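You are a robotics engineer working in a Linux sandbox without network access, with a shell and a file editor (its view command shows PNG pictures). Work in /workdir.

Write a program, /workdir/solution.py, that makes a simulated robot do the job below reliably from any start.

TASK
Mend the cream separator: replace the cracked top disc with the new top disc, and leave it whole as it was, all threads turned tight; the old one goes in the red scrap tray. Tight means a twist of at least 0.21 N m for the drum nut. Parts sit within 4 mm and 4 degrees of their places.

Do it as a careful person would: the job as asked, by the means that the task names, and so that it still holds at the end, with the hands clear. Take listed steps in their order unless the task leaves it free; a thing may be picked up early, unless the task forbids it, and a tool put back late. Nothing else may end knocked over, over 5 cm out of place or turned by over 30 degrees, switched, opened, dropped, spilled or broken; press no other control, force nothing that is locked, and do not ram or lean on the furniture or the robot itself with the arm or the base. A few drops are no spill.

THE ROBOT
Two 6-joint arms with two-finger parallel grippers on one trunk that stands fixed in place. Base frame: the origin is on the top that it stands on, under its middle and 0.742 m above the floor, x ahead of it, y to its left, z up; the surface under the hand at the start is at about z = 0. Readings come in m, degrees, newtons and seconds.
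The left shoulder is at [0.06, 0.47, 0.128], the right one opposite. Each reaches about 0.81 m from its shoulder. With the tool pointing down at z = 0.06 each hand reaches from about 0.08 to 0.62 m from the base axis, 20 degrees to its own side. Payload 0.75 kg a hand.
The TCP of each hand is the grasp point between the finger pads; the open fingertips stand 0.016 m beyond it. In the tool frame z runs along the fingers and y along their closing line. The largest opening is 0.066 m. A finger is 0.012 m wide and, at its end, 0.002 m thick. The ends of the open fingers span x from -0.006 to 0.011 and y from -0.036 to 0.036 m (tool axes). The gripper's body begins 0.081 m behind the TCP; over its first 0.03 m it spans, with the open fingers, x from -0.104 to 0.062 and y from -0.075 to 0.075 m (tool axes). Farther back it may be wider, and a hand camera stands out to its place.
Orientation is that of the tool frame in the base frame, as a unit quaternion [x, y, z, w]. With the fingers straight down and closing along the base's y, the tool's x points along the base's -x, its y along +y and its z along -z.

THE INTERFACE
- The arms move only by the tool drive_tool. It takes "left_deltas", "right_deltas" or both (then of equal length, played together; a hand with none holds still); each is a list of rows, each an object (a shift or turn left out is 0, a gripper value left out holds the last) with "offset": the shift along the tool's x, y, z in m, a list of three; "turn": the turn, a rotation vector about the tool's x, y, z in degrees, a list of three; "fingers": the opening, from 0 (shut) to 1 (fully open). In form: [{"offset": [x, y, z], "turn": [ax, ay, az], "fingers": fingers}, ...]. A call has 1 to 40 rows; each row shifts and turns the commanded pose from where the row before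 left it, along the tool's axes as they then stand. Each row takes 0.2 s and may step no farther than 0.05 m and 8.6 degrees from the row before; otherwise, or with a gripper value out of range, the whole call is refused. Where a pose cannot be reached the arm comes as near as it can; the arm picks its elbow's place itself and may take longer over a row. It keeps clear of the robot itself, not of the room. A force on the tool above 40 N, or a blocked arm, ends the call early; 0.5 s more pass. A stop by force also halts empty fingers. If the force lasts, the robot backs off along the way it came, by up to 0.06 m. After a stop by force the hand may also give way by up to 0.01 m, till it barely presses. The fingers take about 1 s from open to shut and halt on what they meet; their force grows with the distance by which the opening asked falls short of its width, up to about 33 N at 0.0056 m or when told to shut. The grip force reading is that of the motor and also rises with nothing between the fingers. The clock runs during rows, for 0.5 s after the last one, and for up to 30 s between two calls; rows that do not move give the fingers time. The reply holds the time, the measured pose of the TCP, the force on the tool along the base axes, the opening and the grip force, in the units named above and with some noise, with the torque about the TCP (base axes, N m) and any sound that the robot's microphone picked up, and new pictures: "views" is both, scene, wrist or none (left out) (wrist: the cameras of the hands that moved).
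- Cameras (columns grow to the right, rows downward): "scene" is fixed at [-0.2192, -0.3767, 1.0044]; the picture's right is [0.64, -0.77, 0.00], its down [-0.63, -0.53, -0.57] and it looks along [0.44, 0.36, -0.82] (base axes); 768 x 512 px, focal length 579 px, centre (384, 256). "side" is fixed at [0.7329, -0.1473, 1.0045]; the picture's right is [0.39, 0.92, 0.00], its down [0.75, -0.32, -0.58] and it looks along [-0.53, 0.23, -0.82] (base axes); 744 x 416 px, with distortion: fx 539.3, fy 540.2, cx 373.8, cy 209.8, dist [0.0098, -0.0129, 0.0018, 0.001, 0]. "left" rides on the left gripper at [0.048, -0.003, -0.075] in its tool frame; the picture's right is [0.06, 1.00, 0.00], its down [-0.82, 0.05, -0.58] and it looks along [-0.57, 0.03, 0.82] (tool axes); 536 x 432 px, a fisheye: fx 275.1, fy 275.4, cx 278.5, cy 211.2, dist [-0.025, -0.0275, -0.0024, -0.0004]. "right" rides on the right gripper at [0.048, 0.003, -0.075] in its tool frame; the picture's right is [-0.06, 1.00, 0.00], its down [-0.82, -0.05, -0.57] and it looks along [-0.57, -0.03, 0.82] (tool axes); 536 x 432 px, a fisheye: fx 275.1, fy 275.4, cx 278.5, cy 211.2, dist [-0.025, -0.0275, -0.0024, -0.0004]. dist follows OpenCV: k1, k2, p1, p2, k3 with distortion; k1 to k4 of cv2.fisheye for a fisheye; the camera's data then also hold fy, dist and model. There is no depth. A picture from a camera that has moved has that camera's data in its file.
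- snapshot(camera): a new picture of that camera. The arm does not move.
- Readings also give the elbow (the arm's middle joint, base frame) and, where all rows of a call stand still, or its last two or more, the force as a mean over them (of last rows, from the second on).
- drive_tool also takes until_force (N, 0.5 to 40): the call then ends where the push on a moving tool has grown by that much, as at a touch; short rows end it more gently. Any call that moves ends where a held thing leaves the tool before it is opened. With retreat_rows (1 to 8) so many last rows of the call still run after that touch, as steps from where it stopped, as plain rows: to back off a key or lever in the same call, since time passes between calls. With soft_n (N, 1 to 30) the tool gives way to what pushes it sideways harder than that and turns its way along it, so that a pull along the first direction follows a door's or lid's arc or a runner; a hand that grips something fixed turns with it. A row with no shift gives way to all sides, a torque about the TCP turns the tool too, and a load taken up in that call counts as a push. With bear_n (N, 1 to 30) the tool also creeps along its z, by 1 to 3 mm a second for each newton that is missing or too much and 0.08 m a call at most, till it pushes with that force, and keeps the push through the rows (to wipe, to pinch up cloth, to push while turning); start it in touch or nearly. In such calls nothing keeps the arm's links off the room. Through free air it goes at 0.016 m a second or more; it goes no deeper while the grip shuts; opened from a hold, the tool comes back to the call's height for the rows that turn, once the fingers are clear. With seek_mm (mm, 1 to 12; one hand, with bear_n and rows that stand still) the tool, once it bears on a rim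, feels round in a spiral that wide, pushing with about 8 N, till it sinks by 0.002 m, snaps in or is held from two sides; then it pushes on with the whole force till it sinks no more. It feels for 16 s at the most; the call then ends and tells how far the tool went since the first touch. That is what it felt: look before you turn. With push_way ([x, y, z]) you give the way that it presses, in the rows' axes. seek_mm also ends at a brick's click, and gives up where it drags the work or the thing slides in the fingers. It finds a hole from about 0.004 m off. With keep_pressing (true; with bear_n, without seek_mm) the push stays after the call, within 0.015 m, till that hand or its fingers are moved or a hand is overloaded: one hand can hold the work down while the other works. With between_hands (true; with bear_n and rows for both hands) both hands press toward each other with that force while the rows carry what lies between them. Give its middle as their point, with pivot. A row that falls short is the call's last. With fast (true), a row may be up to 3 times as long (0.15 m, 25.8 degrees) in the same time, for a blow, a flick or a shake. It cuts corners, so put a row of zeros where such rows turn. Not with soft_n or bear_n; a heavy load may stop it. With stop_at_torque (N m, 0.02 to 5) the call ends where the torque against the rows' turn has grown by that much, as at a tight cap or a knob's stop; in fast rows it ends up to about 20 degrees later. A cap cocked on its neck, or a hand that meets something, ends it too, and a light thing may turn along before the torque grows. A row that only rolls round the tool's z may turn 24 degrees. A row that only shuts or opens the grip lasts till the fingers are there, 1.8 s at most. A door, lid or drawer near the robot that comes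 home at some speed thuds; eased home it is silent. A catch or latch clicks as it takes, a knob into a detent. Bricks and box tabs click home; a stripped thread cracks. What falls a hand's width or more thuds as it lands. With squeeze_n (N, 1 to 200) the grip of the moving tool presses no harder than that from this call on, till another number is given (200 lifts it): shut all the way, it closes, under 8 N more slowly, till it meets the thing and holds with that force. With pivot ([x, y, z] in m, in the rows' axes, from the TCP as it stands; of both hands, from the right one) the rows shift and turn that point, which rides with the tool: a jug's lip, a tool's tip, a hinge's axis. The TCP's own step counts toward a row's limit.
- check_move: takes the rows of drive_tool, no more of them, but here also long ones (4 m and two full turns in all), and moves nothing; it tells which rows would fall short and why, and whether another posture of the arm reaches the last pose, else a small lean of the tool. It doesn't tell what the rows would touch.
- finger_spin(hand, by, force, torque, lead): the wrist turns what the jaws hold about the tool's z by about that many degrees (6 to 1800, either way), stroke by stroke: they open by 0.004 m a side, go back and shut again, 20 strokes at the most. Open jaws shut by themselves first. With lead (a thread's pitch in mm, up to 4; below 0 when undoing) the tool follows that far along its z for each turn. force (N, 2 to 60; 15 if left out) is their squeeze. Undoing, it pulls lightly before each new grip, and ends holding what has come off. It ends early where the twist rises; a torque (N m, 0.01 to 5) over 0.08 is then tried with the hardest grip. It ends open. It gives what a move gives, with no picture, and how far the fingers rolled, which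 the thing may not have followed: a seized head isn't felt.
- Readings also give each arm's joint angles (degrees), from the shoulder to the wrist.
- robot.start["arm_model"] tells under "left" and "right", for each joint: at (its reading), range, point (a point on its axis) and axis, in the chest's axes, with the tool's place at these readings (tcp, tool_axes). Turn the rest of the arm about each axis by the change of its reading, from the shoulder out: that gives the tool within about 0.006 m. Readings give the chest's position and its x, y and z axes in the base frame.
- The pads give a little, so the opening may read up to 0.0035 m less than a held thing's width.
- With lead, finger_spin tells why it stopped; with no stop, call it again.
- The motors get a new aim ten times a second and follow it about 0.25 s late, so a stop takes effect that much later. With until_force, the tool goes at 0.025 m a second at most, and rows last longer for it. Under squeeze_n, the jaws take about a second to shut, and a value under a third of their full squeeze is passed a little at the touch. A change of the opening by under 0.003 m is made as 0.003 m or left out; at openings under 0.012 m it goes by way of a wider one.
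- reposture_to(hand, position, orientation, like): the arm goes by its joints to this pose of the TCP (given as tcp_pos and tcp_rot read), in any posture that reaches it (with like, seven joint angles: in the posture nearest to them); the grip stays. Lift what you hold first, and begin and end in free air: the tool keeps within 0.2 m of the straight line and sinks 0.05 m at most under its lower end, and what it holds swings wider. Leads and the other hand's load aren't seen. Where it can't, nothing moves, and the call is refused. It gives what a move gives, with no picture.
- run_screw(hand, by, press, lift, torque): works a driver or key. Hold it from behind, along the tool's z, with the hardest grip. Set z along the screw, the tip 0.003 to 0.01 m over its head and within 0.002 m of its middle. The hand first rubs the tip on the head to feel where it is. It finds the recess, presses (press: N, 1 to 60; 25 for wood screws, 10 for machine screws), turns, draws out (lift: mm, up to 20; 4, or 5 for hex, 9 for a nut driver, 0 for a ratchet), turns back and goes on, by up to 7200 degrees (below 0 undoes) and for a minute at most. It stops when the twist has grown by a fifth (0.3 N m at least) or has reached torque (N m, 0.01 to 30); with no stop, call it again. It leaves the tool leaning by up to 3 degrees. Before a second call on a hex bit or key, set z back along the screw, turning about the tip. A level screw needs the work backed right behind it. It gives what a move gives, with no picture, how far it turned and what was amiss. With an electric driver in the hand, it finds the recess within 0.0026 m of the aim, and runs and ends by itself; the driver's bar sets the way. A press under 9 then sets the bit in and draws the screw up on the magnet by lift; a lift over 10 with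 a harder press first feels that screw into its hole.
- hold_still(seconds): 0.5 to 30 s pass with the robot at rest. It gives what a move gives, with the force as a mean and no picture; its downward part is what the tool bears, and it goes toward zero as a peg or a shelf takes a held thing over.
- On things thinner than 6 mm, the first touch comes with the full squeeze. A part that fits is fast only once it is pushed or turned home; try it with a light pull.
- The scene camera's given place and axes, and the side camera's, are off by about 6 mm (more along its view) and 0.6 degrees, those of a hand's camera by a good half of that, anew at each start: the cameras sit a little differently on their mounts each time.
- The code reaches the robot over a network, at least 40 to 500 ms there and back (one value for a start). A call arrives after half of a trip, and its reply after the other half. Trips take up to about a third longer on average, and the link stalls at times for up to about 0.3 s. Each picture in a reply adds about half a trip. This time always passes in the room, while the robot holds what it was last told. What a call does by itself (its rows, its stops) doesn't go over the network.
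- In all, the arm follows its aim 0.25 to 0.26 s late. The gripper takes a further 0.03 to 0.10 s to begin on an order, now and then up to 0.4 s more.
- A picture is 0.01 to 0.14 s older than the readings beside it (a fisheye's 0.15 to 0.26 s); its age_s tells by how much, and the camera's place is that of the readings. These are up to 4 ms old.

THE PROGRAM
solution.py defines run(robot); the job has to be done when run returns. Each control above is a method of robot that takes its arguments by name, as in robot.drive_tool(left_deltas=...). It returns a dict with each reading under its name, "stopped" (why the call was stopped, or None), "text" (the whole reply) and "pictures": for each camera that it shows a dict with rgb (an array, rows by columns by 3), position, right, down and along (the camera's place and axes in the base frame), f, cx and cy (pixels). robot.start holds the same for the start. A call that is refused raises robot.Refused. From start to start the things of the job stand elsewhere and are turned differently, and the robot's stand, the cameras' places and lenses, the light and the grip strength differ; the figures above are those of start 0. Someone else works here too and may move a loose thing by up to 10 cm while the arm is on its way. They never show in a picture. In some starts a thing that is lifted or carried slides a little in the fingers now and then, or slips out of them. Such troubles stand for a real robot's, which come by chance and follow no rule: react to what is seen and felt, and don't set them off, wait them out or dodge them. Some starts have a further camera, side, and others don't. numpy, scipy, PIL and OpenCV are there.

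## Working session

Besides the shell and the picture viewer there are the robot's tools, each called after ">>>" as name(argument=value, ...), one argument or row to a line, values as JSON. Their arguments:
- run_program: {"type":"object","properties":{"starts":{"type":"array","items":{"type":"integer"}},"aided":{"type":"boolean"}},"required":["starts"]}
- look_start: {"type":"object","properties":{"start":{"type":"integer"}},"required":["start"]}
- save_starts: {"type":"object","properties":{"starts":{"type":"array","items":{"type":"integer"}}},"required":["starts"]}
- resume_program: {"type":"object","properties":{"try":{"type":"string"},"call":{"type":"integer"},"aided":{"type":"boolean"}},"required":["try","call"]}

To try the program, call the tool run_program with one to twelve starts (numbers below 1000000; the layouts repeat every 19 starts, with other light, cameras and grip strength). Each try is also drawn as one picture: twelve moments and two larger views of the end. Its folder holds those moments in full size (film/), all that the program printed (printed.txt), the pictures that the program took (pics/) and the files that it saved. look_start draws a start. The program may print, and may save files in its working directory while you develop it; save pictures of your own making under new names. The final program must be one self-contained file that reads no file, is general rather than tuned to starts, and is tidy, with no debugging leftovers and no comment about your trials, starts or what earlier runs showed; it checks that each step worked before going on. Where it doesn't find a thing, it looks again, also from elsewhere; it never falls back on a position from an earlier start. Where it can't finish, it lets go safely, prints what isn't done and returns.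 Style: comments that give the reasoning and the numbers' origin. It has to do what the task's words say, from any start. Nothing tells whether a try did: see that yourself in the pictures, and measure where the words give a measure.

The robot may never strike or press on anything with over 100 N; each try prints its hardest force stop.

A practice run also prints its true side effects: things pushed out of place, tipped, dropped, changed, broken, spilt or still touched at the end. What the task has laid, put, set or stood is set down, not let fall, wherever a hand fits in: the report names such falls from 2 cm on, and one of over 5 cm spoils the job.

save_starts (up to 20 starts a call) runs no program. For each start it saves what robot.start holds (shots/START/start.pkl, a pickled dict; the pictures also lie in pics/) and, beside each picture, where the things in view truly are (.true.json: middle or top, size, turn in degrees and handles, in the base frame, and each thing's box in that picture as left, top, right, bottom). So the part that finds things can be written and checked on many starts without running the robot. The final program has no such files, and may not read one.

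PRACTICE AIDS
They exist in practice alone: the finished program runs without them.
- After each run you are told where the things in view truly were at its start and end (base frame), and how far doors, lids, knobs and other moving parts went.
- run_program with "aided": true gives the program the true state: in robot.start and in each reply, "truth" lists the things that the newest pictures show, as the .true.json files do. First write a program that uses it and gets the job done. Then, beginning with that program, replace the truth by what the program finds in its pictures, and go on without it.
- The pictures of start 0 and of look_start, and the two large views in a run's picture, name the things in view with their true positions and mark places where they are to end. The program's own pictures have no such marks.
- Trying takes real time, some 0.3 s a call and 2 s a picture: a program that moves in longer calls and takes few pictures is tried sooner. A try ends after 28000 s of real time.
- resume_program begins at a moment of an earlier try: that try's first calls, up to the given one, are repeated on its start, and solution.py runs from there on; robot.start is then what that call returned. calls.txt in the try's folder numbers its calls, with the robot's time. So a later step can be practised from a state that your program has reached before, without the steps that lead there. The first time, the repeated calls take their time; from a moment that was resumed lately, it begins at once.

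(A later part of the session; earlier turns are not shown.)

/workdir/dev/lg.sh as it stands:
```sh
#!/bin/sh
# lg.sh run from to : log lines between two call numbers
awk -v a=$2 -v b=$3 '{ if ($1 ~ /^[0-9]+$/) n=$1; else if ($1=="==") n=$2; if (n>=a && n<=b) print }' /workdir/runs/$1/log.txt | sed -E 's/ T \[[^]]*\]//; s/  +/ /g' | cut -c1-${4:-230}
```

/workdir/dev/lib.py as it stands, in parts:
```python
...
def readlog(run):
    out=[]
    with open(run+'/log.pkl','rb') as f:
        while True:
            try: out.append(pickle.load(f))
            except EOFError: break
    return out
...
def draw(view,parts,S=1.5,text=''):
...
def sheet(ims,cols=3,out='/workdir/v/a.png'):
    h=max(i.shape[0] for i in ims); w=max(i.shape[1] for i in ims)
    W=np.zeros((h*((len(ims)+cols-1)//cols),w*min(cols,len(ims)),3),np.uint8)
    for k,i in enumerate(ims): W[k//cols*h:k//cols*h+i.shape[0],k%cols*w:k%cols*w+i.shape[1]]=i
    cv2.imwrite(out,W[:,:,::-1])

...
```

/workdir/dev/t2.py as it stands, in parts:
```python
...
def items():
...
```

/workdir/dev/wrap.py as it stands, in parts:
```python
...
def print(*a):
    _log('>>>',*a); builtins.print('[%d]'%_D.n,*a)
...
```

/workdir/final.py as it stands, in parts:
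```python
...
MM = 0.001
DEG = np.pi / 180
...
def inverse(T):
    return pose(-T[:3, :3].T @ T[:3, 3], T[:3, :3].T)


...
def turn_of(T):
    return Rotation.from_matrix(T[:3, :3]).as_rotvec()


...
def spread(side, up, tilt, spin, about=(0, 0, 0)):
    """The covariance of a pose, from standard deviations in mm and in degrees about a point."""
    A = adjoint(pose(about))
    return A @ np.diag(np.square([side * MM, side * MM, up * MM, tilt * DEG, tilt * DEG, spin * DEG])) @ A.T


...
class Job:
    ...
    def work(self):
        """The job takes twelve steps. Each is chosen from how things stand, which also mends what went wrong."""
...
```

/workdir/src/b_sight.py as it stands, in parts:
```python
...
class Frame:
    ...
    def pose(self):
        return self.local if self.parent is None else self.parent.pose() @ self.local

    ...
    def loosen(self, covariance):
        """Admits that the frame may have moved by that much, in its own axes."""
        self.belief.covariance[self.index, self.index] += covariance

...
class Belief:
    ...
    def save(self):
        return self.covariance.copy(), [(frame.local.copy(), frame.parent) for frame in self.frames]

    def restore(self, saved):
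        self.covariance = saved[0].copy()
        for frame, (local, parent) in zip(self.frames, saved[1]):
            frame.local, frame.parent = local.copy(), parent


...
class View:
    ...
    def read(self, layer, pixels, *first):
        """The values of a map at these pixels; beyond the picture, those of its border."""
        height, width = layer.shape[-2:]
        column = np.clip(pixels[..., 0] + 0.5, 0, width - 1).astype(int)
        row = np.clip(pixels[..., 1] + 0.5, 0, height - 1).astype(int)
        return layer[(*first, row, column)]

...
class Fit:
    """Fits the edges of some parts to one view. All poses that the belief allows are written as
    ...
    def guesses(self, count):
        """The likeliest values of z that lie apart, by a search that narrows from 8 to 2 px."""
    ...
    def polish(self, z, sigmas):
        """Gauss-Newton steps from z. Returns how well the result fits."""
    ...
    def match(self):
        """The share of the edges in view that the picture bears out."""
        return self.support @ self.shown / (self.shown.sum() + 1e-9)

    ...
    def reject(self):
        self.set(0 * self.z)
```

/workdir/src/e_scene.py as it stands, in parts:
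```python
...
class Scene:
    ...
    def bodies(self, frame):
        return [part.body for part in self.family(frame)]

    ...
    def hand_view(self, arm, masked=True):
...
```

```bash
cd /workdir; cat dev/wrap.py; ls runs/023_start32323; cat runs/023_start32323/printed.txt | head -60; dev/lg.sh 023_start32323 0 45 260
```

```text
# =================================================================== development wrapper
import os, pickle, sys, time, traceback, builtins
np.set_printoptions(precision=2, suppress=True, linewidth=200)
_NAMES={'separator board':'board','separator base':'base','cracked top disc':'old disc','new top disc':'new disc','drum hood':'hood','drum nut':'nut','skim milk spout':'blue spout','cream spout':'yellow spout','milk bowl':'bowl','red scrap tray':'tray'}
class _D: n=0; f=None; job=None; last=None; true={}; clock=0; pic=0; depth=0; drop=None; drops=0
def _log(*a): _D.f.write(' '.join(str(x) for x in a)+'\n'); _D.f.flush()
def print(*a):
    _log('>>>',*a); builtins.print('[%d]'%_D.n,*a)
class _Robot:
    def __init__(s,r): s.r=r; s.start=r.start; s.Refused=r.Refused
    def _truth(s,rep):
        for t in rep.get('truth',[]):
            if t['name'] in _NAMES and 'centre' in t: _D.true[_NAMES[t['name']]]=(t,_D.n)
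    def snapshot(s,camera):
        rep=s.r.snapshot(camera=camera); _D.n+=1; s._truth(rep); pickle.dump(('snapshot',camera,rep),_D.pk); _D.pk.flush(); return rep
    def drive_tool(s,**k):
        side='left' if 'left_deltas' in k else 'right'; rows=k[side+'_deltas']
        if _D.drop is not None and _D.job.scene.arms[side].held and len(k)==2 and 'fingers' not in rows[0]:
            if _D.drop<len(rows):
                n=_D.drop; _D.drop=None; a=_D.job.scene.arms[side]; print('DROP',a.held.name,n,'of',len(rows))
                s._drive(**{side+'_deltas':rows[:n]+[dict(rows[n],fingers=min(1,(a.opening+0.01)/0.066))],'views':'none'})
                rep=s._drive(**{side+'_deltas':[{'fingers':0},{}],'views':'none'}); return rep
            _D.drop-=len(rows)
        return s._drive(**k)
    def _drive(s,**k):
        rep=s.r.drive_tool(**k); _D.n+=1; side='left' if 'left_deltas' in k else 'right'; rows=k[side+'_deltas']; _D.clock=rep['clock']
        pickle.dump(('drive',k,rep),_D.pk); _D.pk.flush()
        d=np.sum([r.get('offset',[0,0,0]) for r in rows],0)*1000; t=np.sum([r.get('turn',[0,0,0]) for r in rows],0)
        extra=[l for l in rep['text'].split('\n') if l.strip() and not l.startswith(('clock','left_','right_','chest','right joints','left joints'))]
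        _log('    %d %.0fs'%(_D.n,rep['clock']),side[0],len(rows),'d',d.round(1),t.round(1),{a:b for a,b in k.items() if 'deltas' not in a and a!='views'} or '',rows[0].get('fingers',''),'->',(np.array(rep[side+'_tcp_pos'])*1000).round(1),'F',rep[side+'_wrist_force'],'T',rep[side+'_wrist_torque'],'op %.1f'%(rep[side+'_opening']*1000),rep[side+'_grasp_force'],'j',rep[side+'_joint angles'][-1],(rep['stopped'] or '')[:110],[e for e in extra if not e.startswith('stopped')] or '')
        return rep
def _draw(view,parts,text):
    S=1.5; im=cv2.resize(view.rgb,None,fx=S,fy=S,interpolation=cv2.INTER_CUBIC)
    m=cv2.resize(view.open,im.shape[1::-1],interpolation=cv2.INTER_NEAREST); cs,_=cv2.findContours(m,cv2.RETR_LIST,cv2.CHAIN_APPROX_SIMPLE); cv2.drawContours(im,cs,-1,(0,90,255),1)
    o=Outline(view,parts); px=o.pixels[o.open]
    if len(px):
        off,sure=view.snap(px,o.normals[o.open],1.0); g=sure*np.exp(-.5*off**2)
        for (u,v),k in zip(px,g):
            x,y=int(round((u+.5)*S-1)),int(round((v+.5)*S-1)); im[max(y,0):y+2,max(x,0):x+2]=(0,255,0) if k>0.4 else (255,0,255)
    if view.fisheye: im=im[::-1,::-1].copy()
    cv2.putText(im,text,(3,18),0,0.6,(0,0,0),4); cv2.putText(im,text,(3,18),0,0.6,(0,255,255),1)
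    os.makedirs('ov',exist_ok=True); cv2.imwrite('ov/%04d_%s.jpg'%(_D.n,text.split()[1]),im[:,:,::-1])
def _wrap(cls,name,after=None,say=False):
    f=getattr(cls,name)
    def g(self,*a,**k):
        if say: _log('  '*_D.depth+'== %d %s'%(_D.n,name),*[getattr(x,'name',getattr(x,'side',x if isinstance(x,str) else '')) for x in a])
        r=None; _D.depth+=say
        try: r=f(self,*a,**k); return r
        finally:
            _D.depth-=say
            if after: after(self,r,*a,**k)
    setattr(cls,name,g)
def _tp(t):
    n=_NAMES[t['name']]; c=np.array(t['centre']); yaw=t['yaw']*DEG
    if 'spout' in n: c=c-0.026*np.array([np.cos(yaw),np.sin(yaw),0])
    return c,t['size'][2]
def _state(p):
    T=p.pose(); s='%s %s tilt %.1f yaw %.1f'%(p.name,(T[:3,3]/MM).round(1),np.degrees(np.arccos(min(T[2,2],1))),np.degrees(np.arctan2(T[1,0],T[0,0])))
    if p.name in _D.true and _D.true[p.name][1]>=_D.n-1:
        t=_D.true[p.name][0]; c,h=_tp(t); s+=' [err %s tilt %s yaw %s]'%(((carry(T,[0,0,h/2])-c)/MM).round(0),t['tilt'],t['yaw'])
    return s
def _afit(self,r,*a,**k): _D.last=(_D.last or [])+['%.0f/%.2f/n%.0f/z%.1f'%(self.score,self.match(),self.shown.sum(),np.linalg.norm(self.z))]
_wrap(Fit,'search',_afit)
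def _afollow(self,r,view,part,*a,**k):
    pipe=len(a)>1
    if r or any(not x.startswith('-inf') for x in _D.last or []): _log('      see','hand' if view.fisheye else 'fixed',r,' '.join(_D.last or []),'PIPE' if pipe else '',_state(part), ('rel %s %s'%((part.local[:3,3]/MM).round(1),(turn_of(part.local)/DEG).round(1)) if part.parent is not None and not isinstance(part.parent,Arm) else ''), 'seat %.1f'%(heading_of(self.seats[part.name].pose())/DEG) if pipe else '')
    _D.last=None; _D.view=view
_wrap(Scene,'follow',_afollow)
def _amiss(self,r,part,views):
    _log('      missing',r,' '.join(_D.last or []),_state(part)); _D.last=None
_wrap(Scene,'missing',_amiss)
def _afind(self,r,part,views,*a,**k):
    _log('      FIND',r,' '.join(_D.last or []),_state(part)); _D.last=None
_wrap(Scene,'find',_afind)
def _aviews(self,r,*a,**k): _D.views=r
_wrap(Scene,'fixed_views',_aviews)
def _found(s): return [p for p in s.belief.parts if p.found()]
def _asurvey(self,r,*a,**k):
    for v,n in zip(_D.views,self.fixed): _draw(v,_found(self),'%d %s'%(_D.n,n))
_wrap(Scene,'moved',_asurvey)
def _alook(self,r,arm,aim=None,*a,**k):
    _draw(_D.view,_found(self.scene),'%d %s'%(_D.n,arm.side))
    if isinstance(aim,Part) and aim.parent is not None: _log('        ',_state(aim))
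    if arm.held and aim is not None:
        d=inverse(aim.pose())@arm.held.pose(); _log('         held rel aim',(d[:3,3]/MM).round(1),(turn_of(d)/DEG).round(1))
_wrap(Job,'look',_alook)
def _anear(self,r,target,within,height,point):
    if sys._getframe(2).f_code.co_name=='align':
        _log('         miss',((carry(target,point)-carry(self.pose(),point))/MM).round(1),'%.1f deg'%(np.linalg.norm(turn_of(inverse(self.pose())@target))/DEG),r)
_wrap(Arm,'near',_anear)
_wrap(Arm,'lower',lambda self,r,*a,**k:_log('         lower left %.1f'%((r or 0)/MM)))
for _n in [n for n in vars(Job) if not n.startswith('_') and n not in ('look','rolled','nut_height','in_place','undone','on_thread') and callable(vars(Job)[n])]: _wrap(Job,_n,say=True)
_wrap(Job,'stroke',lambda self,r,arm,*a,**k:_log('         NUT %.1f'%(self.nut_height()/MM),r,'%.2f'%arm.twist))
_wrap(Job,'tighten',lambda self,r,arm,*a,**k:_log('         TWIST',r))
_wrap(Job,'take_stock',lambda self,r,*a,**k:_log('         STOCK',[p.name for p in self.undone()][:1],' | '.join('%s %s %s'%(p.name,(p.local[:3,3]/MM).round(1),(turn_of(p.local)/DEG).round(1)) for p in self.scene.family(self.base)[1:])))
_wrap(Job,'comes_off',lambda self,r,arm,*a,**k:_log('         PULL %.1f'%(self.nut_height()/MM),r))
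def _atake(self,r,arm,part):
    _D.job=self; _D.drop=int(_D.dice.integers(3,36)) if _D.dice.random()<_DROP and _D.drops<3 and sys._getframe(3).f_code.co_name!='comes_off' else None; _D.drops+=_D.drop is not None
_wrap(Job,'take_up',_atake)
_wrap(Scene,'pipe_contrast',lambda self,r,view,spout:r is not None and r.max()>0.3 and _log('      PIPE TURN',spout.name,3*r.argmax(),'%.2f'%r.max()))
_run=run
def run(robot):
    _D.dice=np.random.default_rng(int(robot.start['pictures']['scene']['rgb'].sum()))
    if _NOSIDE: robot.start['pictures'].pop('side',None)
    _D.f=open('log.txt','w'); _D.pk=open('log.pkl','wb'); pickle.dump(('start',None,robot.start),_D.pk); t=time.time(); c=time.process_time()
    try: _run(_Robot(robot))
    except Exception:
        _log(traceback.format_exc()); builtins.print('[%d]'%_D.n,''.join(traceback.format_exc().splitlines(True)[-3:]))
    builtins.print('calls',_D.n,'clock',_D.clock,'real %.0f cpu %.0f'%(time.time()-t,time.process_time()-c))
calls.txt
film
film.png
log.pkl
log.txt
ov
pics
printed.txt
solution.py
[26] Looking again, since the base doesn't show where it was.
[37] Looking again, since the fingers are held up above the bowl.
[112] Looking again, since the base doesn't show where it was.
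[653] The separator is mended.
calls 653 clock 1000.5 real 1876 cpu 111
== 0 work
 2 2s l 2 d [0 0 0] [0 0 0] 0.30303030303030304 -> [300.5 469.8 325.1] F [-0.4, -0.4, 0.3] op 20.1 0.2 j 0.1 
 4 4s l 3 d [ 18.7 -38.2 27.2] [ 0.1 -0.6 9.8] -> [283. 433.1 298.4] F [1.7, 0.2, 1.2] op 20.1 0.1 j -0.1 
 6 6s r 2 d [0 0 0] [0 0 0] 0.30303030303030304 -> [ 270.2 -229.5 381.9] F [0.7, 0.0, 0.0] op 19.4 0.1 j 48.7 
 8 8s r 9 d [ 13.1 -202. 85.3] [-0.4 -0.4 -9.7] -> [ 280.2 -431.8 296.3] F [1.7, 1.2, 1.7] op 19.4 0.1 j -0.3 
 == 8 take_stock
 == 8 go_home left
 == 8 go_home right
 == 8 search base
 PIPE TURN blue spout 0 1.00
 PIPE TURN yellow spout 0 0.46
 PIPE TURN blue spout 0 0.70
 PIPE TURN yellow spout 357 0.99
 PIPE TURN blue spout 357 0.99
 PIPE TURN yellow spout 357 0.60
 PIPE TURN blue spout 0 0.70
 PIPE TURN yellow spout 357 1.00
 PIPE TURN blue spout 0 0.70
 PIPE TURN yellow spout 357 0.99
 PIPE TURN blue spout 0 1.00
 PIPE TURN yellow spout 0 0.46
 FIND True 34/0.99/n124/z1.7 35/0.98/n124/z0.5 32/0.99/n118/z2.5 34/0.97/n118/z0.5 72/0.79/n270/z1.8 69/0.83/n239/z1.6 68/0.79/n269/z3.3 66/0.82/n237/z2.2 10/0.33/n263/z1.3 5/0.34/n256/z1.6 3/0.27/n202/z1.7 68/0.83/n235/z1.0 72/0.80/n280/z1.8 8/0.35/n173/z1.1 
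 missing False 26/0.94/n70/z0.3 26/0.97/n74/z2.0 72/0.79/n272/z0.9 70/0.82/n242/z0.8 base [311.5 -2.1 12. ] tilt 0.0 yaw 0.7
 see fixed True 13/0.91/n27/z0.6 PIPE blue spout [310.9 -2.5 81.9] tilt 0.0 yaw 109.7 [err [ 6. 2. -0.] tilt 0 yaw 110.0] rel [-0. 0.3 -0. ] [-0. 0. 0.] seat 109.7
 see fixed True 6/0.86/n12/z1.0 PIPE yellow spout [310.8 -3. 114.9] tilt 0.0 yaw -109.6 [err [ 6. 2. -1.] tilt 0 yaw -110.0] rel [-0.2 -0.3 -0.1] [0. 0. 0.] seat -109.6
 see fixed True 7/0.95/n11/z0.4 PIPE blue spout [311. -3.1 81.9] tilt 0.0 yaw 109.8 [err [ 6. 1. -0.] tilt 0 yaw 110.0] rel [-0.1 0.3 -0.1] [-0. 0. -0.] seat 109.8
 see fixed True 12/0.86/n27/z0.2 PIPE yellow spout [311. -2.7 114.9] tilt 0.0 yaw -109.7 [err [ 6. 2. -1.] tilt 0 yaw -110.0] rel [-0.2 -0.3 -0.1] [0. 0. 0.] seat -109.7
 == 14 search tray
 FIND True 21/0.80/n76/z0.5 6/0.67/n50/z3.7 14/0.64/n76/z1.5 11/0.63/n76/z2.8 14/0.64/n76/z1.6 11/0.64/n76/z2.8 14/0.64/n76/z1.3 20/0.80/n76/z1.4 6/0.67/n50/z3.6 17/0.80/n76/z3.1 10/0.70/n50/z2.7 20/0.80/n76/z1.6 7/0.68/n50/z3.4 19/0.80/n76/z2.3 8/0.68/n50/z3.
 == 16 search new disc
 FIND True 16/0.78/n46/z0.2 15/0.76/n48/z0.8 3/0.38/n46/z1.3 4/0.39/n46/z0.7 -0/0.30/n45/z1.8 4/0.38/n42/z0.3 15/0.76/n48/z0.3 15/0.78/n46/z0.7 4/0.40/n45/z0.2 2/0.37/n45/z1.9 5/0.45/n47/z1.1 -2/0.19/n45/z1.1 new disc [ 198. -143.5 12.1] tilt 0.0 yaw 0.4 [err 
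 STOCK ['old disc'] old disc [-0. -0. 0.] [0. 0. 0.] | hood [-0. -0. 0.] [-0. -0. 0.] | nut [-0. -0. 0.] [-0. -0. 0.] | blue spout [-0. 0.3 -0.1] [-0. 0. -0.] | yellow spout [-0.2 -0.3 -0.1] [ 0. -0. 0.] | bowl [0.1 0.3 0.1] [ 0. -0. -0.]
 == 18 advance old disc new disc hood nut blue spout yellow spout bowl
 == 18 transfer bowl board
 == 18 fetch bowl board
 == 18 pick left bowl 
 == 18 reach left bowl 
 19 33s l 2 d [0 0 0] [0 0 0] 0.3333333333333333 -> [281.5 432.9 297.9] F [-0.2, 0.0, -0.4] op 23.2 0.0 j 0.0 
 == 19 travel left 
 20 39s l 23 d [-310.5 -146.5 44.8] [ -5.4 -5.9 110.5] -> [242.6 29.3 263.2] F [-0.1, 3.6, -1.7] op 23.2 0.1 j -51.4 
 see hand True 25/0.56/n365/z3.6 26/0.68/n371/z5.1 29/0.53/n373/z2.5 base [300.2 -17.3 12. ] tilt 0.1 yaw 0.1 [err [ -5. -12. 0.] tilt 0 yaw -90.0] 
 see hand False 7/0.65/n36/z2.5 9/0.64/n36/z1.2 PIPE blue spout [299.6 -17.6 82. ] tilt 0.1 yaw 109.7 [err [ -5. -13. -0.] tilt 0 yaw 110.0] rel [-0.1 0.6 -0.1] [ 0. 0. -0.] seat 109.7
 PIPE TURN blue spout 9 0.80
 see hand True 10/0.65/n36/z0.5 PIPE blue spout [300.3 -16.6 82. ] tilt 0.1 yaw 117.2 [err [ -5. -12. -0.] tilt 0 yaw 110.0] rel [-0.1 0.6 -0.1] [0. 0. 7.6] seat 109.6
 bowl [301.2 -16.1 155.2] tilt 0.1 yaw 0.2 [err [ -4. -11. -0.] tilt 0 yaw -90.0]
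 == 21 align left bowl 
 22 41s l 2 d [-16.4 -3.7 -1.1] [-2.3 0.6 2.5] -> [230.8 16.6 263.5] F [-1.4, 2.4, -1.7] op 23.2 0.1 j -51.7 
 see hand True 17/0.50/n380/z3.8 25/0.52/n375/z1.9 24/0.51/n383/z2.0 base [297.8 -15. 12. ] tilt 0.1 yaw 0.1 [err [ -7. -10. 0.] tilt 0 yaw -90.0] 
 see hand False 10/0.66/n36/z0.6 10/0.67/n36/z0.4 PIPE blue spout [297.5 -15.5 82. ] tilt 0.1 yaw 117.6 [err [ -7. -11. -0.] tilt 0 yaw 110.0] rel [-0.3 0.4 -0.1] [0. 0. 7.9] seat 109.7
 PIPE TURN blue spout 3 0.80
 see hand True 10/0.66/n36/z0.7 PIPE blue spout [297.1 -15.8 81.9] tilt 0.1 yaw 117.4 [err [ -8. -11. -0.] tilt 0 yaw 110.0] rel [-0.4 0.5 -0.1] [0. 0. 7.8] seat 109.6
 bowl [297.9 -15.3 155.2] tilt 0.1 yaw 0.2 [err [ -7. -10. -0.] tilt 0 yaw -90.0]
 miss [-2. -0.1 0.6] 0.5 deg True
 24 46s l 12 d [-1.9 -5.2 19.6] [-0.3 -0.4 0. ] {'until_force': 10} -> [231.4 13.9 233. ] F [2.0, -4.7, 1.5] op 23.2 0.0 j -50.7 
 lower left -1.9
 == 24 align left bowl 
 25 47s l 2 d [ 1.7 -3.1 -0.5] [-0.7 -0.7 0.1] -> [229.8 17.4 232.9] F [1.2, -4.7, 1.2] op 23.2 0.0 j -50.6 
 see hand False 16/0.40/n370/z3.4 17/0.43/n357/z3.7 17/0.43/n354/z3.4 base [297.5 -15.3 12. ] tilt 0.1 yaw 0.1 [err [ -8. -10. 0.] tilt 0 yaw -90.0] 
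 bowl [297.9 -15.3 155.2] tilt 0.1 yaw 0.2 [err [ -7. -10. -0.] tilt 0 yaw -90.0]
>>> Looking again, since the base doesn't show where it was.
 == 26 take_stock
 == 26 go_home left
 == 26 travel left 
 27 49s l 3 d [ 1.7 7.3 -38.9] [ 0.1 0. -0.4] -> [227.3 22.2 281.3] F [-1.0, 4.1, -3.0] op 23.2 0.1 j -51.7 
 28 50s l 2 d [-1.7 2.1 10. ] [ 0.7 0.9 -0. ] -> [229.7 18.6 272.5] F [-0.1, 2.4, -2.1] op 23.2 0.0 j -51.5 
 29 56s l 24 d [342.1 116.7 -32.5] [ 6.7 7.4 -109.7] -> [281.5 434.1 295.5] F [1.2, -0.6, -0.1] op 23.2 0.2 j -2.9 
 == 29 go_home right
 missing False 68/0.78/n264/z1.7 68/0.82/n240/z1.7 base [297.5 -15.3 12. ] tilt 0.1 yaw 0.1
 missing False 21/0.81/n76/z1.3 13/0.70/n47/z0.4 tray [ 225.4 -304.5 11.9] tilt 0.0 yaw 90.6 [err [ 5. -5. -0.] tilt 0 yaw -90.0]
 missing False 16/0.78/n46/z0.2 15/0.76/n48/z0.2 new disc [ 196.3 -143.9 12.1] tilt 0.0 yaw 0.5 [err [ 6. -2. -0.] tilt 0 yaw 28.0]
 see fixed True 5/0.80/n27/z3.6 PIPE blue spout [318.1 -8.8 81.9] tilt 0.1 yaw 115.8 [err [13. -4. -0.] tilt 0 yaw 110.0] rel [-0.3 0.5 -0.1] [0. 0. 6.2] seat 109.6
 see fixed True 1/0.32/n12/z0.6 4/0.71/n13/z1.2 PIPE yellow spout [319.5 -7.3 114.9] tilt 0.1 yaw -114.5 [err [15. -3. -1.] tilt 0 yaw -110.0] rel [ 0. 0.1 -0.1] [ 0. 0. -4.8] seat -109.7
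 see fixed True 6/0.78/n13/z0.6 PIPE blue spout [319.5 -7.6 81.9] tilt 0.1 yaw 116.7 [err [15. -3. -0.] tilt 0 yaw 110.0] rel [-0.4 0.5 -0.1] [0. 0. 7.1] seat 109.6
 see fixed True 8/0.71/n27/z1.7 PIPE yellow spout [317.9 -8.9 114.9] tilt 0.1 yaw -113.9 [err [13. -4. -1.] tilt 0 yaw -110.0] rel [ 0. 0.1 -0.1] [ 0. 0. -4.2] seat -109.7
 STOCK ['old disc'] old disc [ 0. -0. -0.] [-0. -0. 0.] | hood [ 0. -0. -0.] [-0. 0. 0.] | nut [ 0. -0. 0.] [-0. 0. 0.] | blue spout [-0.4 0.5 -0.1] [0. 0.1 5.9] | yellow spout [ 0. 0.1 -0.1] [ 0. 0. -4.2] | bowl [ 0.6 -0.2 0.2] [ 0. -0.1 -0. ]
 == 31 advance old disc new disc hood nut blue spout yellow spout bowl
 == 31 transfer bowl board
 == 31 fetch bowl board
 == 31 pick left bowl 
 == 31 reach left bowl 
 32 59s l 2 d [0 0 0] [0 0 0] 0.3333333333333333 -> [281.3 434.2 295.7] F [0.3, -1.2, 0.2] op 23.2 0.1 j -2.9 
 == 32 travel left 
 33 62s l 14 d [-104.4 -364. 45.8] [ 8.4 -3.9 -11.6] -> [301. 55.3 267.2] F [-1.3, 3.4, -1.9] op 23.2 0.0 j 58.6 
 see hand True 6/0.32/n331/z1.2 20/0.55/n336/z2.5 21/0.55/n336/z2.0 base [325.1 -13.8 12. ] tilt 0.1 yaw -0.0 [err [20. -9. 0.] tilt 0 yaw -90.0] 
 see hand True 11/0.86/n36/z2.8 PIPE blue spout [323.2 -14.1 81.9] tilt 0.1 yaw 115.7 [err [ 18. -10. -0.] tilt 0 yaw 110.0] rel [-0.6 0.5 -0.1] [0. 0.1 6.1] seat 109.6
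 bowl [324. -13.7 155.3] tilt 0.1 yaw 0.2 [err [19. -9. -0.] tilt 0 yaw -90.0]
 == 34 align left bowl 
 35 65s l 2 d [-5. -7.7 6.6] [ 1.5 0.3 -0.6] -> [304.9 45.8 261.9] F [-1.6, 2.5, -0.8] op 23.2 0.1 j 58.8 
 see hand True 20/0.55/n329/z1.2 20/0.55/n328/z1.2 20/0.54/n328/z1.2 base [323.5 -13.1 12. ] tilt 0.1 yaw 0.2 [err [18. -8. 0.] tilt 0 yaw -90.0] 
 see hand True 11/0.76/n36/z1.5 PIPE blue spout [322.7 -13.7 81.9] tilt 0.2 yaw 115.5 [err [18. -9. -0.] tilt 0 yaw 110.0] rel [-0.7 0.5 -0.2] [0. 0.1 6. ] seat 109.6
 bowl [323.6 -13.2 155.3] tilt 0.1 yaw 0.1 [err [18. -8. -0.] tilt 0 yaw -90.0]
 miss [ 0.9 0.8 -0.9] 0.4 deg True
 37 69s l 12 d [-0.1 3.9 21.4] [ 0.3 -0.2 0.1] {'until_force': 10} -> [306.2 44.5 248.3] F [-0.8, 2.8, -1.8] op 23.2 0.1 j 58.8 stopped in row 11 (left hand): the force on the tool changed by as much as was asked; the commanded pose now l 
 lower left 16.2
>>> Looking again, since the fingers are held up above the bowl.
 == 37 take_stock
 == 37 go_home left
 == 37 travel left 
 38 70s l 3 d [ -0.9 -3.1 -20.4] [ 0. 0. -0.3] -> [306. 44.7 270.3] F [-2.4, 2.9, -2.5] op 23.2 0.1 j 58.9 
 39 74s l 14 d [ 93.1 365. -56.2] [-10.7 3.4 9.7] -> [281. 425.2 299. ] F [2.3, -0.2, 0.4] op 23.2 0.0 j 2.5 
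 == 39 go_home right
 missing False 60/0.78/n262/z3.9 60/0.81/n235/z3.8 base [323. -12.9 12. ] tilt 0.1 yaw 0.1
 missing False 21/0.82/n76/z1.3 12/0.69/n44/z0.4 tray [ 221.4 -309.7 11.9] tilt 0.0 yaw 90.5 [err [ 1. -10. -0.] tilt 0 yaw -90.0]
 missing False 16/0.78/n46/z0.2 15/0.76/n48/z0.2 new disc [ 192.4 -149.1 12.1] tilt 0.0 yaw 0.9 [err [ 2. -7. -0.] tilt 0 yaw 28.0]
 see fixed False 5/0.62/n27/z2.0 8/0.64/n27/z0.6 PIPE blue spout [322.7 -13.7 81.9] tilt 0.2 yaw 115.5 [err [18. -9. -0.] tilt 0 yaw 110.0] rel [-0.7 0.5 -0.2] [0. 0.1 6. ] seat 109.6
 PIPE TURN blue spout 3 0.76
 see fixed True 8/0.64/n27/z0.5 PIPE blue spout [322.6 -13.4 81.9] tilt 0.2 yaw 117.2 [err [18. -9. -0.] tilt 0 yaw 110.0] rel [-0.7 0.6 -0.2] [0. 0.1 7.6] seat 109.5
 see fixed True -0/0.25/n13/z0.3 5/0.73/n15/z1.7 PIPE yellow spout [320.6 -13.4 115. ] tilt 0.1 yaw -117.6 [err [16. -9. -1.] tilt 0 yaw -110.0] rel [ 0.2 0.2 -0.1] [ 0. 0. -8.] seat -109.6
 see fixed False 4/0.63/n13/z0.2 4/0.63/n13/z0.1 PIPE blue spout [320.3 -14.1 81.9] tilt 0.2 yaw 116.2 [err [ 15. -10. -0.] tilt 0 yaw 110.0] rel [-0.7 0.5 -0.2] [0. 0.1 6.6] seat 109.6
 PIPE TURN blue spout 0 0.40
 see fixed True 4/0.63/n13/z0.1 PIPE blue spout [320.3 -14.2 81.9] tilt 0.2 yaw 116.3 [err [ 15. -10. -0.] tilt 0 yaw 110.0] rel [-0.7 0.5 -0.2] [0. 0.1 6.8] seat 109.6
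 see fixed False 5/0.53/n27/z1.4 6/0.56/n27/z0.6 PIPE yellow spout [320.6 -13.5 115. ] tilt 0.1 yaw -117.6 [err [16. -9. -1.] tilt 0 yaw -110.0] rel [ 0.2 0.2 -0.1] [ 0. 0. -8.] seat -109.6
 PIPE TURN yellow spout 0 0.78
 see fixed False 6/0.56/n27/z0.6 PIPE yellow spout [320.6 -13.5 115. ] tilt 0.1 yaw -117.6 [err [16. -9. -1.] tilt 0 yaw -110.0] rel [ 0.2 0.2 -0.1] [ 0. 0. -8.] seat -109.6
 STOCK ['old disc'] old disc [ 0. -0. -0.] [-0. -0. 0.] | hood [ 0. -0. 0.] [-0. 0. 0.] | nut [ 0. -0. 0.] [-0. -0. 0.] | blue spout [-0.7 0.5 -0.2] [0. 0.1 6.8] | yellow spout [ 0.2 0.2 -0.1] [ 0. 0. -8.] | bowl [ 0.7 -0.5 0.2] [ 0. -0.1 0. ]
 == 41 advance old disc new disc hood nut blue spout yellow spout bowl
 == 41 transfer bowl board
 == 41 fetch bowl board
 == 41 pick left bowl 
 == 41 reach left bowl 
 42 77s l 2 d [0 0 0] [0 0 0] 0.3333333333333333 -> [280.6 425.4 298.8] F [1.1, -0.4, 0.0] op 23.2 0.1 j 2.5 
 == 42 travel left 
 43 83s l 25 d [-310.1 -98.6 41.7] [ -5.4 -7.4 125.2] -> [245.2 25.9 267.1] F [-0.6, 3.1, -2.3] op 23.2 0.1 j -66.0 
 see hand True 8/0.32/n358/z1.7 16/0.56/n366/z2.4 16/0.55/n367/z2.3 base [318.5 -7.4 12.1] tilt 0.1 yaw 0.1 [err [13. -2. 0.] tilt 0 yaw -90.0] 
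 see hand True 11/0.72/n36/z1.0 PIPE blue spout [318.3 -7.6 81.9] tilt 0.2 yaw 115.7 [err [13. -3. -0.] tilt 0 yaw 110.0] rel [-0.7 0.6 -0.2] [0. 0.1 6.1] seat 109.5
 bowl [319.2 -7.2 155.3] tilt 0.1 yaw 0.1 [err [14. -2. -0.] tilt 0 yaw -90.0]
 == 44 align left bowl 
 45 85s l 2 d [ 1.2 -5. 4.2] [-0.7 -1.6 0.6] -> [243.9 24.9 253.5] F [1.8, -4.9, 2.7] op 23.2 0.1 j -66.7 
```

```bash
cd /workdir; ls runs/023_start32323/ov | head -20; python dev/mont.py runs/023_start32323/ov/0021_left.jpg runs/023_start32323/ov/0026_left.jpg runs/023_start32323/ov/0034_left.jpg runs/023_start32323/ov/0044_left.jpg -c 2 -s 1; cat dev/mont.py; cat dev/replay.py; cat dev/lib.py
```

```text
0014_scene.jpg
0014_side.jpg
0021_left.jpg
0023_left.jpg
0026_left.jpg
0031_scene.jpg
0031_side.jpg
0034_left.jpg
0036_left.jpg
0041_scene.jpg
0041_side.jpg
0044_left.jpg
0047_left.jpg
0050_left.jpg
0053_left.jpg
0055_left.jpg
0058_left.jpg
0060_scene.jpg
0060_side.jpg
0063_left.jpg
import sys
from PIL import Image, ImageDraw
def mont(files, out, cols=3, scale=1.0, rot=False, crop=None):
    ims=[]
    for f in files:
        im=Image.open(f).convert('RGB')
        if crop: im=im.crop(crop)
        if rot: im=im.rotate(180)
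        im=im.resize((int(im.width*scale),int(im.height*scale)),Image.LANCZOS)
        ImageDraw.Draw(im).text((3,3),f.split('/')[-1][:-4],fill=(0,255,0))
        ims.append(im)
    w=max(i.width for i in ims); h=max(i.height for i in ims)
    W=Image.new('RGB',(w*min(cols,len(ims)),h*((len(ims)+cols-1)//cols)))
    for k,im in enumerate(ims): W.paste(im,((k%cols)*w,(k//cols)*h))
    W.save(out)
if __name__=='__main__':
    import argparse
    a=argparse.ArgumentParser(); a.add_argument('files',nargs='+'); a.add_argument('-o',default='/workdir/v/a.png'); a.add_argument('-c',type=int,default=3); a.add_argument('-s',type=float,default=1); a.add_argument('-r',action='store_true'); a.add_argument('--crop',default=None)
    a=a.parse_args(); mont(a.files,a.o,a.c,a.s,a.r,tuple(map(int,a.crop.split(','))) if a.crop else None)
"""replay.py run upto : replays a run's log through that run's own solution.py, then drops into the code in argv[3]"""
import sys,pickle,os,numpy as np
run_dir,upto=os.path.abspath(sys.argv[1]),int(sys.argv[2])
src=open(run_dir+'/solution.py').read().split('# =================================================================== development wrapper')[0]
exec(compile(src,'solution.py','exec'))
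np.set_printoptions(precision=3, suppress=True, linewidth=200)
L=[]
with open(run_dir+'/log.pkl','rb') as f:
    while len(L)<=upto:
        try: L.append(pickle.load(f))
        except EOFError: break
class Done(BaseException): pass
class R:
    start=L[0][2]; n=0; Refused=KeyError
    def nxt(s,kind):
        s.n+=1
        if s.n>upto: raise Done
        assert L[s.n][0]==kind,(s.n,kind,L[s.n][0]); return L[s.n][2]
    def snapshot(s,camera): return s.nxt('snapshot')
    def drive_tool(s,**k): return s.nxt('drive')
job=Job(R())
try: job.work()
except Done: pass
S=job.scene; P=job.parts; pl=job.planner
exec(open(sys.argv[3]).read() if os.path.exists(sys.argv[3]) else sys.argv[3])
"""loads the engine from src and adds dev helpers"""
import glob,os,pickle,json,sys,time
for _f in sorted(glob.glob('/workdir/src/*.py')):
    exec(compile(open(_f).read(),_f,'exec'))
np.set_printoptions(precision=3, suppress=True, linewidth=200)
NAMES={'separator board':'board','separator base':'base','cracked top disc':'old disc','new top disc':'new disc','drum hood':'hood','drum nut':'nut','skim milk spout':'blue spout','cream spout':'yellow spout','milk bowl':'bowl','red scrap tray':'tray'}
def readlog(run):
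    out=[]
    with open(run+'/log.pkl','rb') as f:
        while True:
            try: out.append(pickle.load(f))
            except EOFError: break
    return out
def campose(p):
    R=np.array([p['right'],p['down'],p['along']],float).T; u,_,vt=np.linalg.svd(R); return pose(p['position'],u@vt)
def truepose(t):
    n=NAMES[t['name']]; c=np.array(t['centre']); h=t['size'][2]; yaw=t['yaw']*DEG
    if n in('board','base'): yaw+=np.pi/2
    T=pose(c-[0,0,h/2],(0,0,yaw))
    if 'spout' in n: T=T@pose((-0.026,0,0))
    return T
def draw(view,parts,S=1.5,text=''):
    im=cv2.resize(view.rgb,None,fx=S,fy=S,interpolation=cv2.INTER_CUBIC)
    m=cv2.resize(view.open,im.shape[1::-1],interpolation=cv2.INTER_NEAREST); cs,_=cv2.findContours(m,cv2.RETR_LIST,cv2.CHAIN_APPROX_SIMPLE); cv2.drawContours(im,cs,-1,(0,90,255),1)
    if parts:
        o=Outline(view,parts); px=o.pixels[o.open]
        if len(px):
            off,sure=view.snap(px,o.normals[o.open],1.0); g=sure*np.exp(-.5*off**2)
            for (u,v),k in zip(px,g):
                x,y=int(round((u+.5)*S-1)),int(round((v+.5)*S-1)); im[max(y,0):y+2,max(x,0):x+2]=(0,255,0) if k>0.4 else (255,0,255)
    if view.fisheye: im=im[::-1,::-1].copy()
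    for k,l in enumerate(text.split('\n')): cv2.putText(im,l,(3,14+14*k),0,0.45,(0,0,0),3); cv2.putText(im,l,(3,14+14*k),0,0.45,(0,255,255),1)
    return im
def sheet(ims,cols=3,out='/workdir/v/a.png'):
    h=max(i.shape[0] for i in ims); w=max(i.shape[1] for i in ims)
    W=np.zeros((h*((len(ims)+cols-1)//cols),w*min(cols,len(ims)),3),np.uint8)
    for k,i in enumerate(ims): W[k//cols*h:k//cols*h+i.shape[0],k%cols*w:k%cols*w+i.shape[1]]=i
    cv2.imwrite(out,W[:,:,::-1])

class Fake:
    def __init__(s,i):
        s.start=pickle.load(open(f'/workdir/shots/{i}/start.pkl','rb')); s.T={}
        for f in glob.glob(f'/workdir/shots/{i}/pics/*.true.json'):
            for t in json.load(open(f))['things']:
                if t['name'] in NAMES: s.T[NAMES[t['name']]]=t
        c=s.T['bowl']['centre']; s.true={n:truepose(t) for n,t in s.T.items()}
        s.true['base']=pose((c[0],c[1],0.012)); s.true['board']=pose((c[0],c[1],0))
    def snapshot(s,camera): return {'pictures':{camera:s.start['pictures'][camera]}}
```

View /workdir/v/a.png

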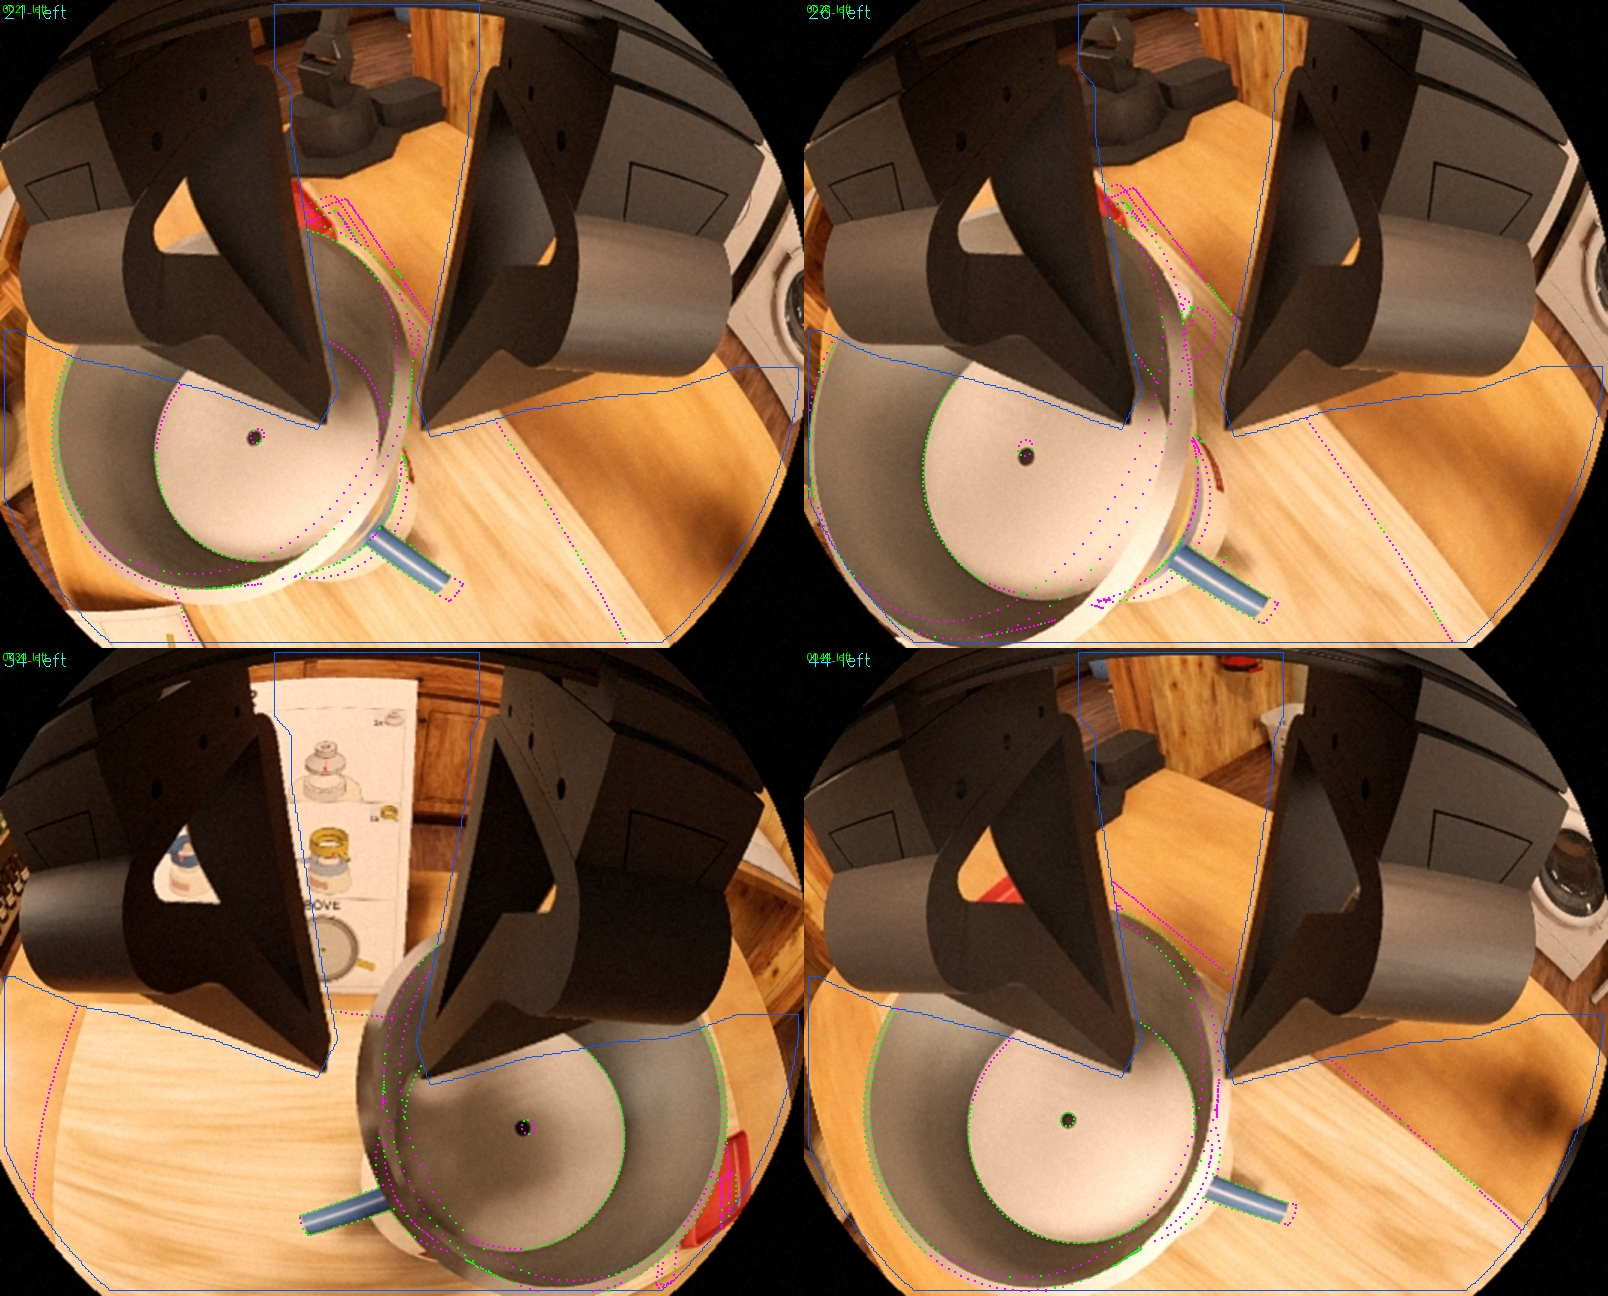

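```bash
cd /workdir; export OMP_NUM_THREADS=1 OPENBLAS_NUM_THREADS=1; cat > /tmp/a.py <<'E'
arm=S.arms['left']
print('mount err',(inverse(arm.mount)@arm.camera.local)[:3,3]/MM,turn_of(inverse(arm.mount)@arm.camera.local)/DEG)
pic=L[21][2]['pictures']['left'] if len(L)>21 else None
E
cat > /tmp/b.py <<'E'
exec(open('/workdir/dev/lib.py').read())
L=readlog('/workdir/runs/023_start32323')
class R:
    start=L[0][2]; n=0; Refused=KeyError
    def nxt(s):
        s.n+=1
        if s.n>20: raise KeyboardInterrupt
        return L[s.n][2]
    def snapshot(s,camera): return s.nxt()
    def drive_tool(s,**k): return s.nxt()
r=R(); job=Job(r)
try: job.work()
except KeyboardInterrupt: pass
S=job.scene; arm=S.arms['left']
for a in S.arms.values():
    print('mount err',(inverse(a.mount)@a.camera.local)[:3,3]/MM,turn_of(inverse(a.mount)@a.camera.local)/DEG, np.sqrt(np.diag(S.belief.covariance)[a.camera.index])/np.r_[[MM]*3,[DEG]*3])
print({k:v for k,v in L[21][2]['pictures']['left'].items() if k!='rgb'})
r.snapshot=lambda camera:L[21][2]
view=S.hand_view(arm)
saved=S.belief.save()
ims=[]
for name,loos in [('plain',None),('free',spread(10,10,2,2)),('freer',spread(15,15,4,4))]:
    S.belief.restore(saved)
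    c0=arm.camera.pose()
    if loos is not None: arm.camera.loosen(loos)
    fit=Fit(view,S.bodies(S.base))
    res=[(fit.polish(z,(2.5,1.8,1.2,1.0)),fit.match(),fit.z) for z in fit.guesses(20)]
    print(name,[('%.0f/%.2f/%.1f'%(a,b,np.linalg.norm(c))) for a,b,c in res])
    b0=S.belief
    z=max(res,key=lambda x:x[0])[2]
    for _ in range(3): sc=fit.polish(z,(2.5,1.8,1.2,1.0)); z=fit.z
    rel=inverse(S.base.pose())@arm.camera.pose(); print(' ',sc,fit.match(),np.linalg.norm(z),rel[:3,3]/MM,turn_of(rel)/DEG)
    ims.append(draw(view,S.bodies(S.base),text=name))
    fit.reject(); rel=inverse(S.base.pose())@arm.camera.pose(); print('  prior',rel[:3,3]/MM,turn_of(rel)/DEG)
ims.append(draw(view,S.bodies(S.base),text='prior'))
sheet(ims,2)
E
python /tmp/b.py
```

```text
mount err [-3.403  3.384 -1.647] [0.104 0.222 0.056] [0.264 0.29  0.237 0.159 0.142 0.072]
mount err [-0.116  0.526 -8.977] [0.118 0.078 0.309] [0.307 0.312 0.254 0.174 0.164 0.083]
{'position': array([0.255, 0.077, 0.338]), 'right': array([ 0.881, -0.446,  0.157]), 'down': array([-0.451, -0.692,  0.564]), 'along': array([-0.143, -0.568, -0.81 ]), 'f': 275.1, 'cx': 278.5, 'cy': 211.2, 'fy': 275.4, 'dist': array([-0.025, -0.028, -0.002, -0.   ]), 'model': 'fisheye', 'age_s': 0.21}
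plain ['44/0.71/3.6', '54/0.83/3.8', '49/0.82/3.9', '49/0.82/3.9', '45/0.79/3.7', '30/0.61/3.2', '-3/0.21/0.6', '48/0.80/3.8', '29/0.60/3.4', '24/0.54/2.8', '19/0.51/3.6', '28/0.56/2.4', '46/0.80/3.7', '30/0.51/2.3', '49/0.83/3.8', '24/0.53/3.1', '20/0.45/2.3', '18/0.49/2.8', '22/0.45/2.5', '20/0.48/1.8']
  55.26417509966979 0.8354976210679693 3.8119552587518952 [-43.079  86.585 330.637] [142.526 -38.466  -4.021]
  prior [-61.119  82.646 328.281] [139.362 -37.055   0.775]
free ['35/0.73/3.1', '28/0.61/2.2', '21/0.55/2.6', '21/0.56/2.7', '38/0.72/3.5', '21/0.54/2.5', '22/0.62/3.8', '36/0.61/2.4', '51/0.83/2.1', '54/0.84/2.3', '24/0.68/5.0', '-2/0.21/0.4', '17/0.48/2.0', '23/0.51/1.9', '34/0.63/2.1', '57/0.80/2.2', '21/0.53/2.0', '27/0.75/5.0', '21/0.56/2.6', '23/0.48/2.8']
  53.6697745724163 0.827141357757633 2.3972031254081743 [-47.053  84.443 330.648] [143.356 -35.212  -3.032]
  prior [-61.119  82.646 328.281] [139.362 -37.055   0.775]
freer ['-2/0.21/0.3', '-1/0.22/0.5', '-4/0.21/0.6', '-2/0.21/0.5', '1/0.26/1.0', '-1/0.21/0.5', '-2/0.21/0.4', '-2/0.22/0.5', '-2/0.22/0.4', '-3/0.22/0.5', '-4/0.20/0.9', '-3/0.21/1.1', '-3/0.22/1.2', '3/0.27/2.3', '-1/0.23/1.1', '2/0.25/1.4', '-2/0.21/0.6', '-2/0.22/0.7', '-3/0.20/0.5', '4/0.28/1.7']
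  7.83799131237873 0.327684958875108 2.4394464369331517 [-74.076  86.041 333.219] [144.259 -42.401   3.511]
  prior [-61.119  82.646 328.281] [139.362 -37.055   0.775]
```

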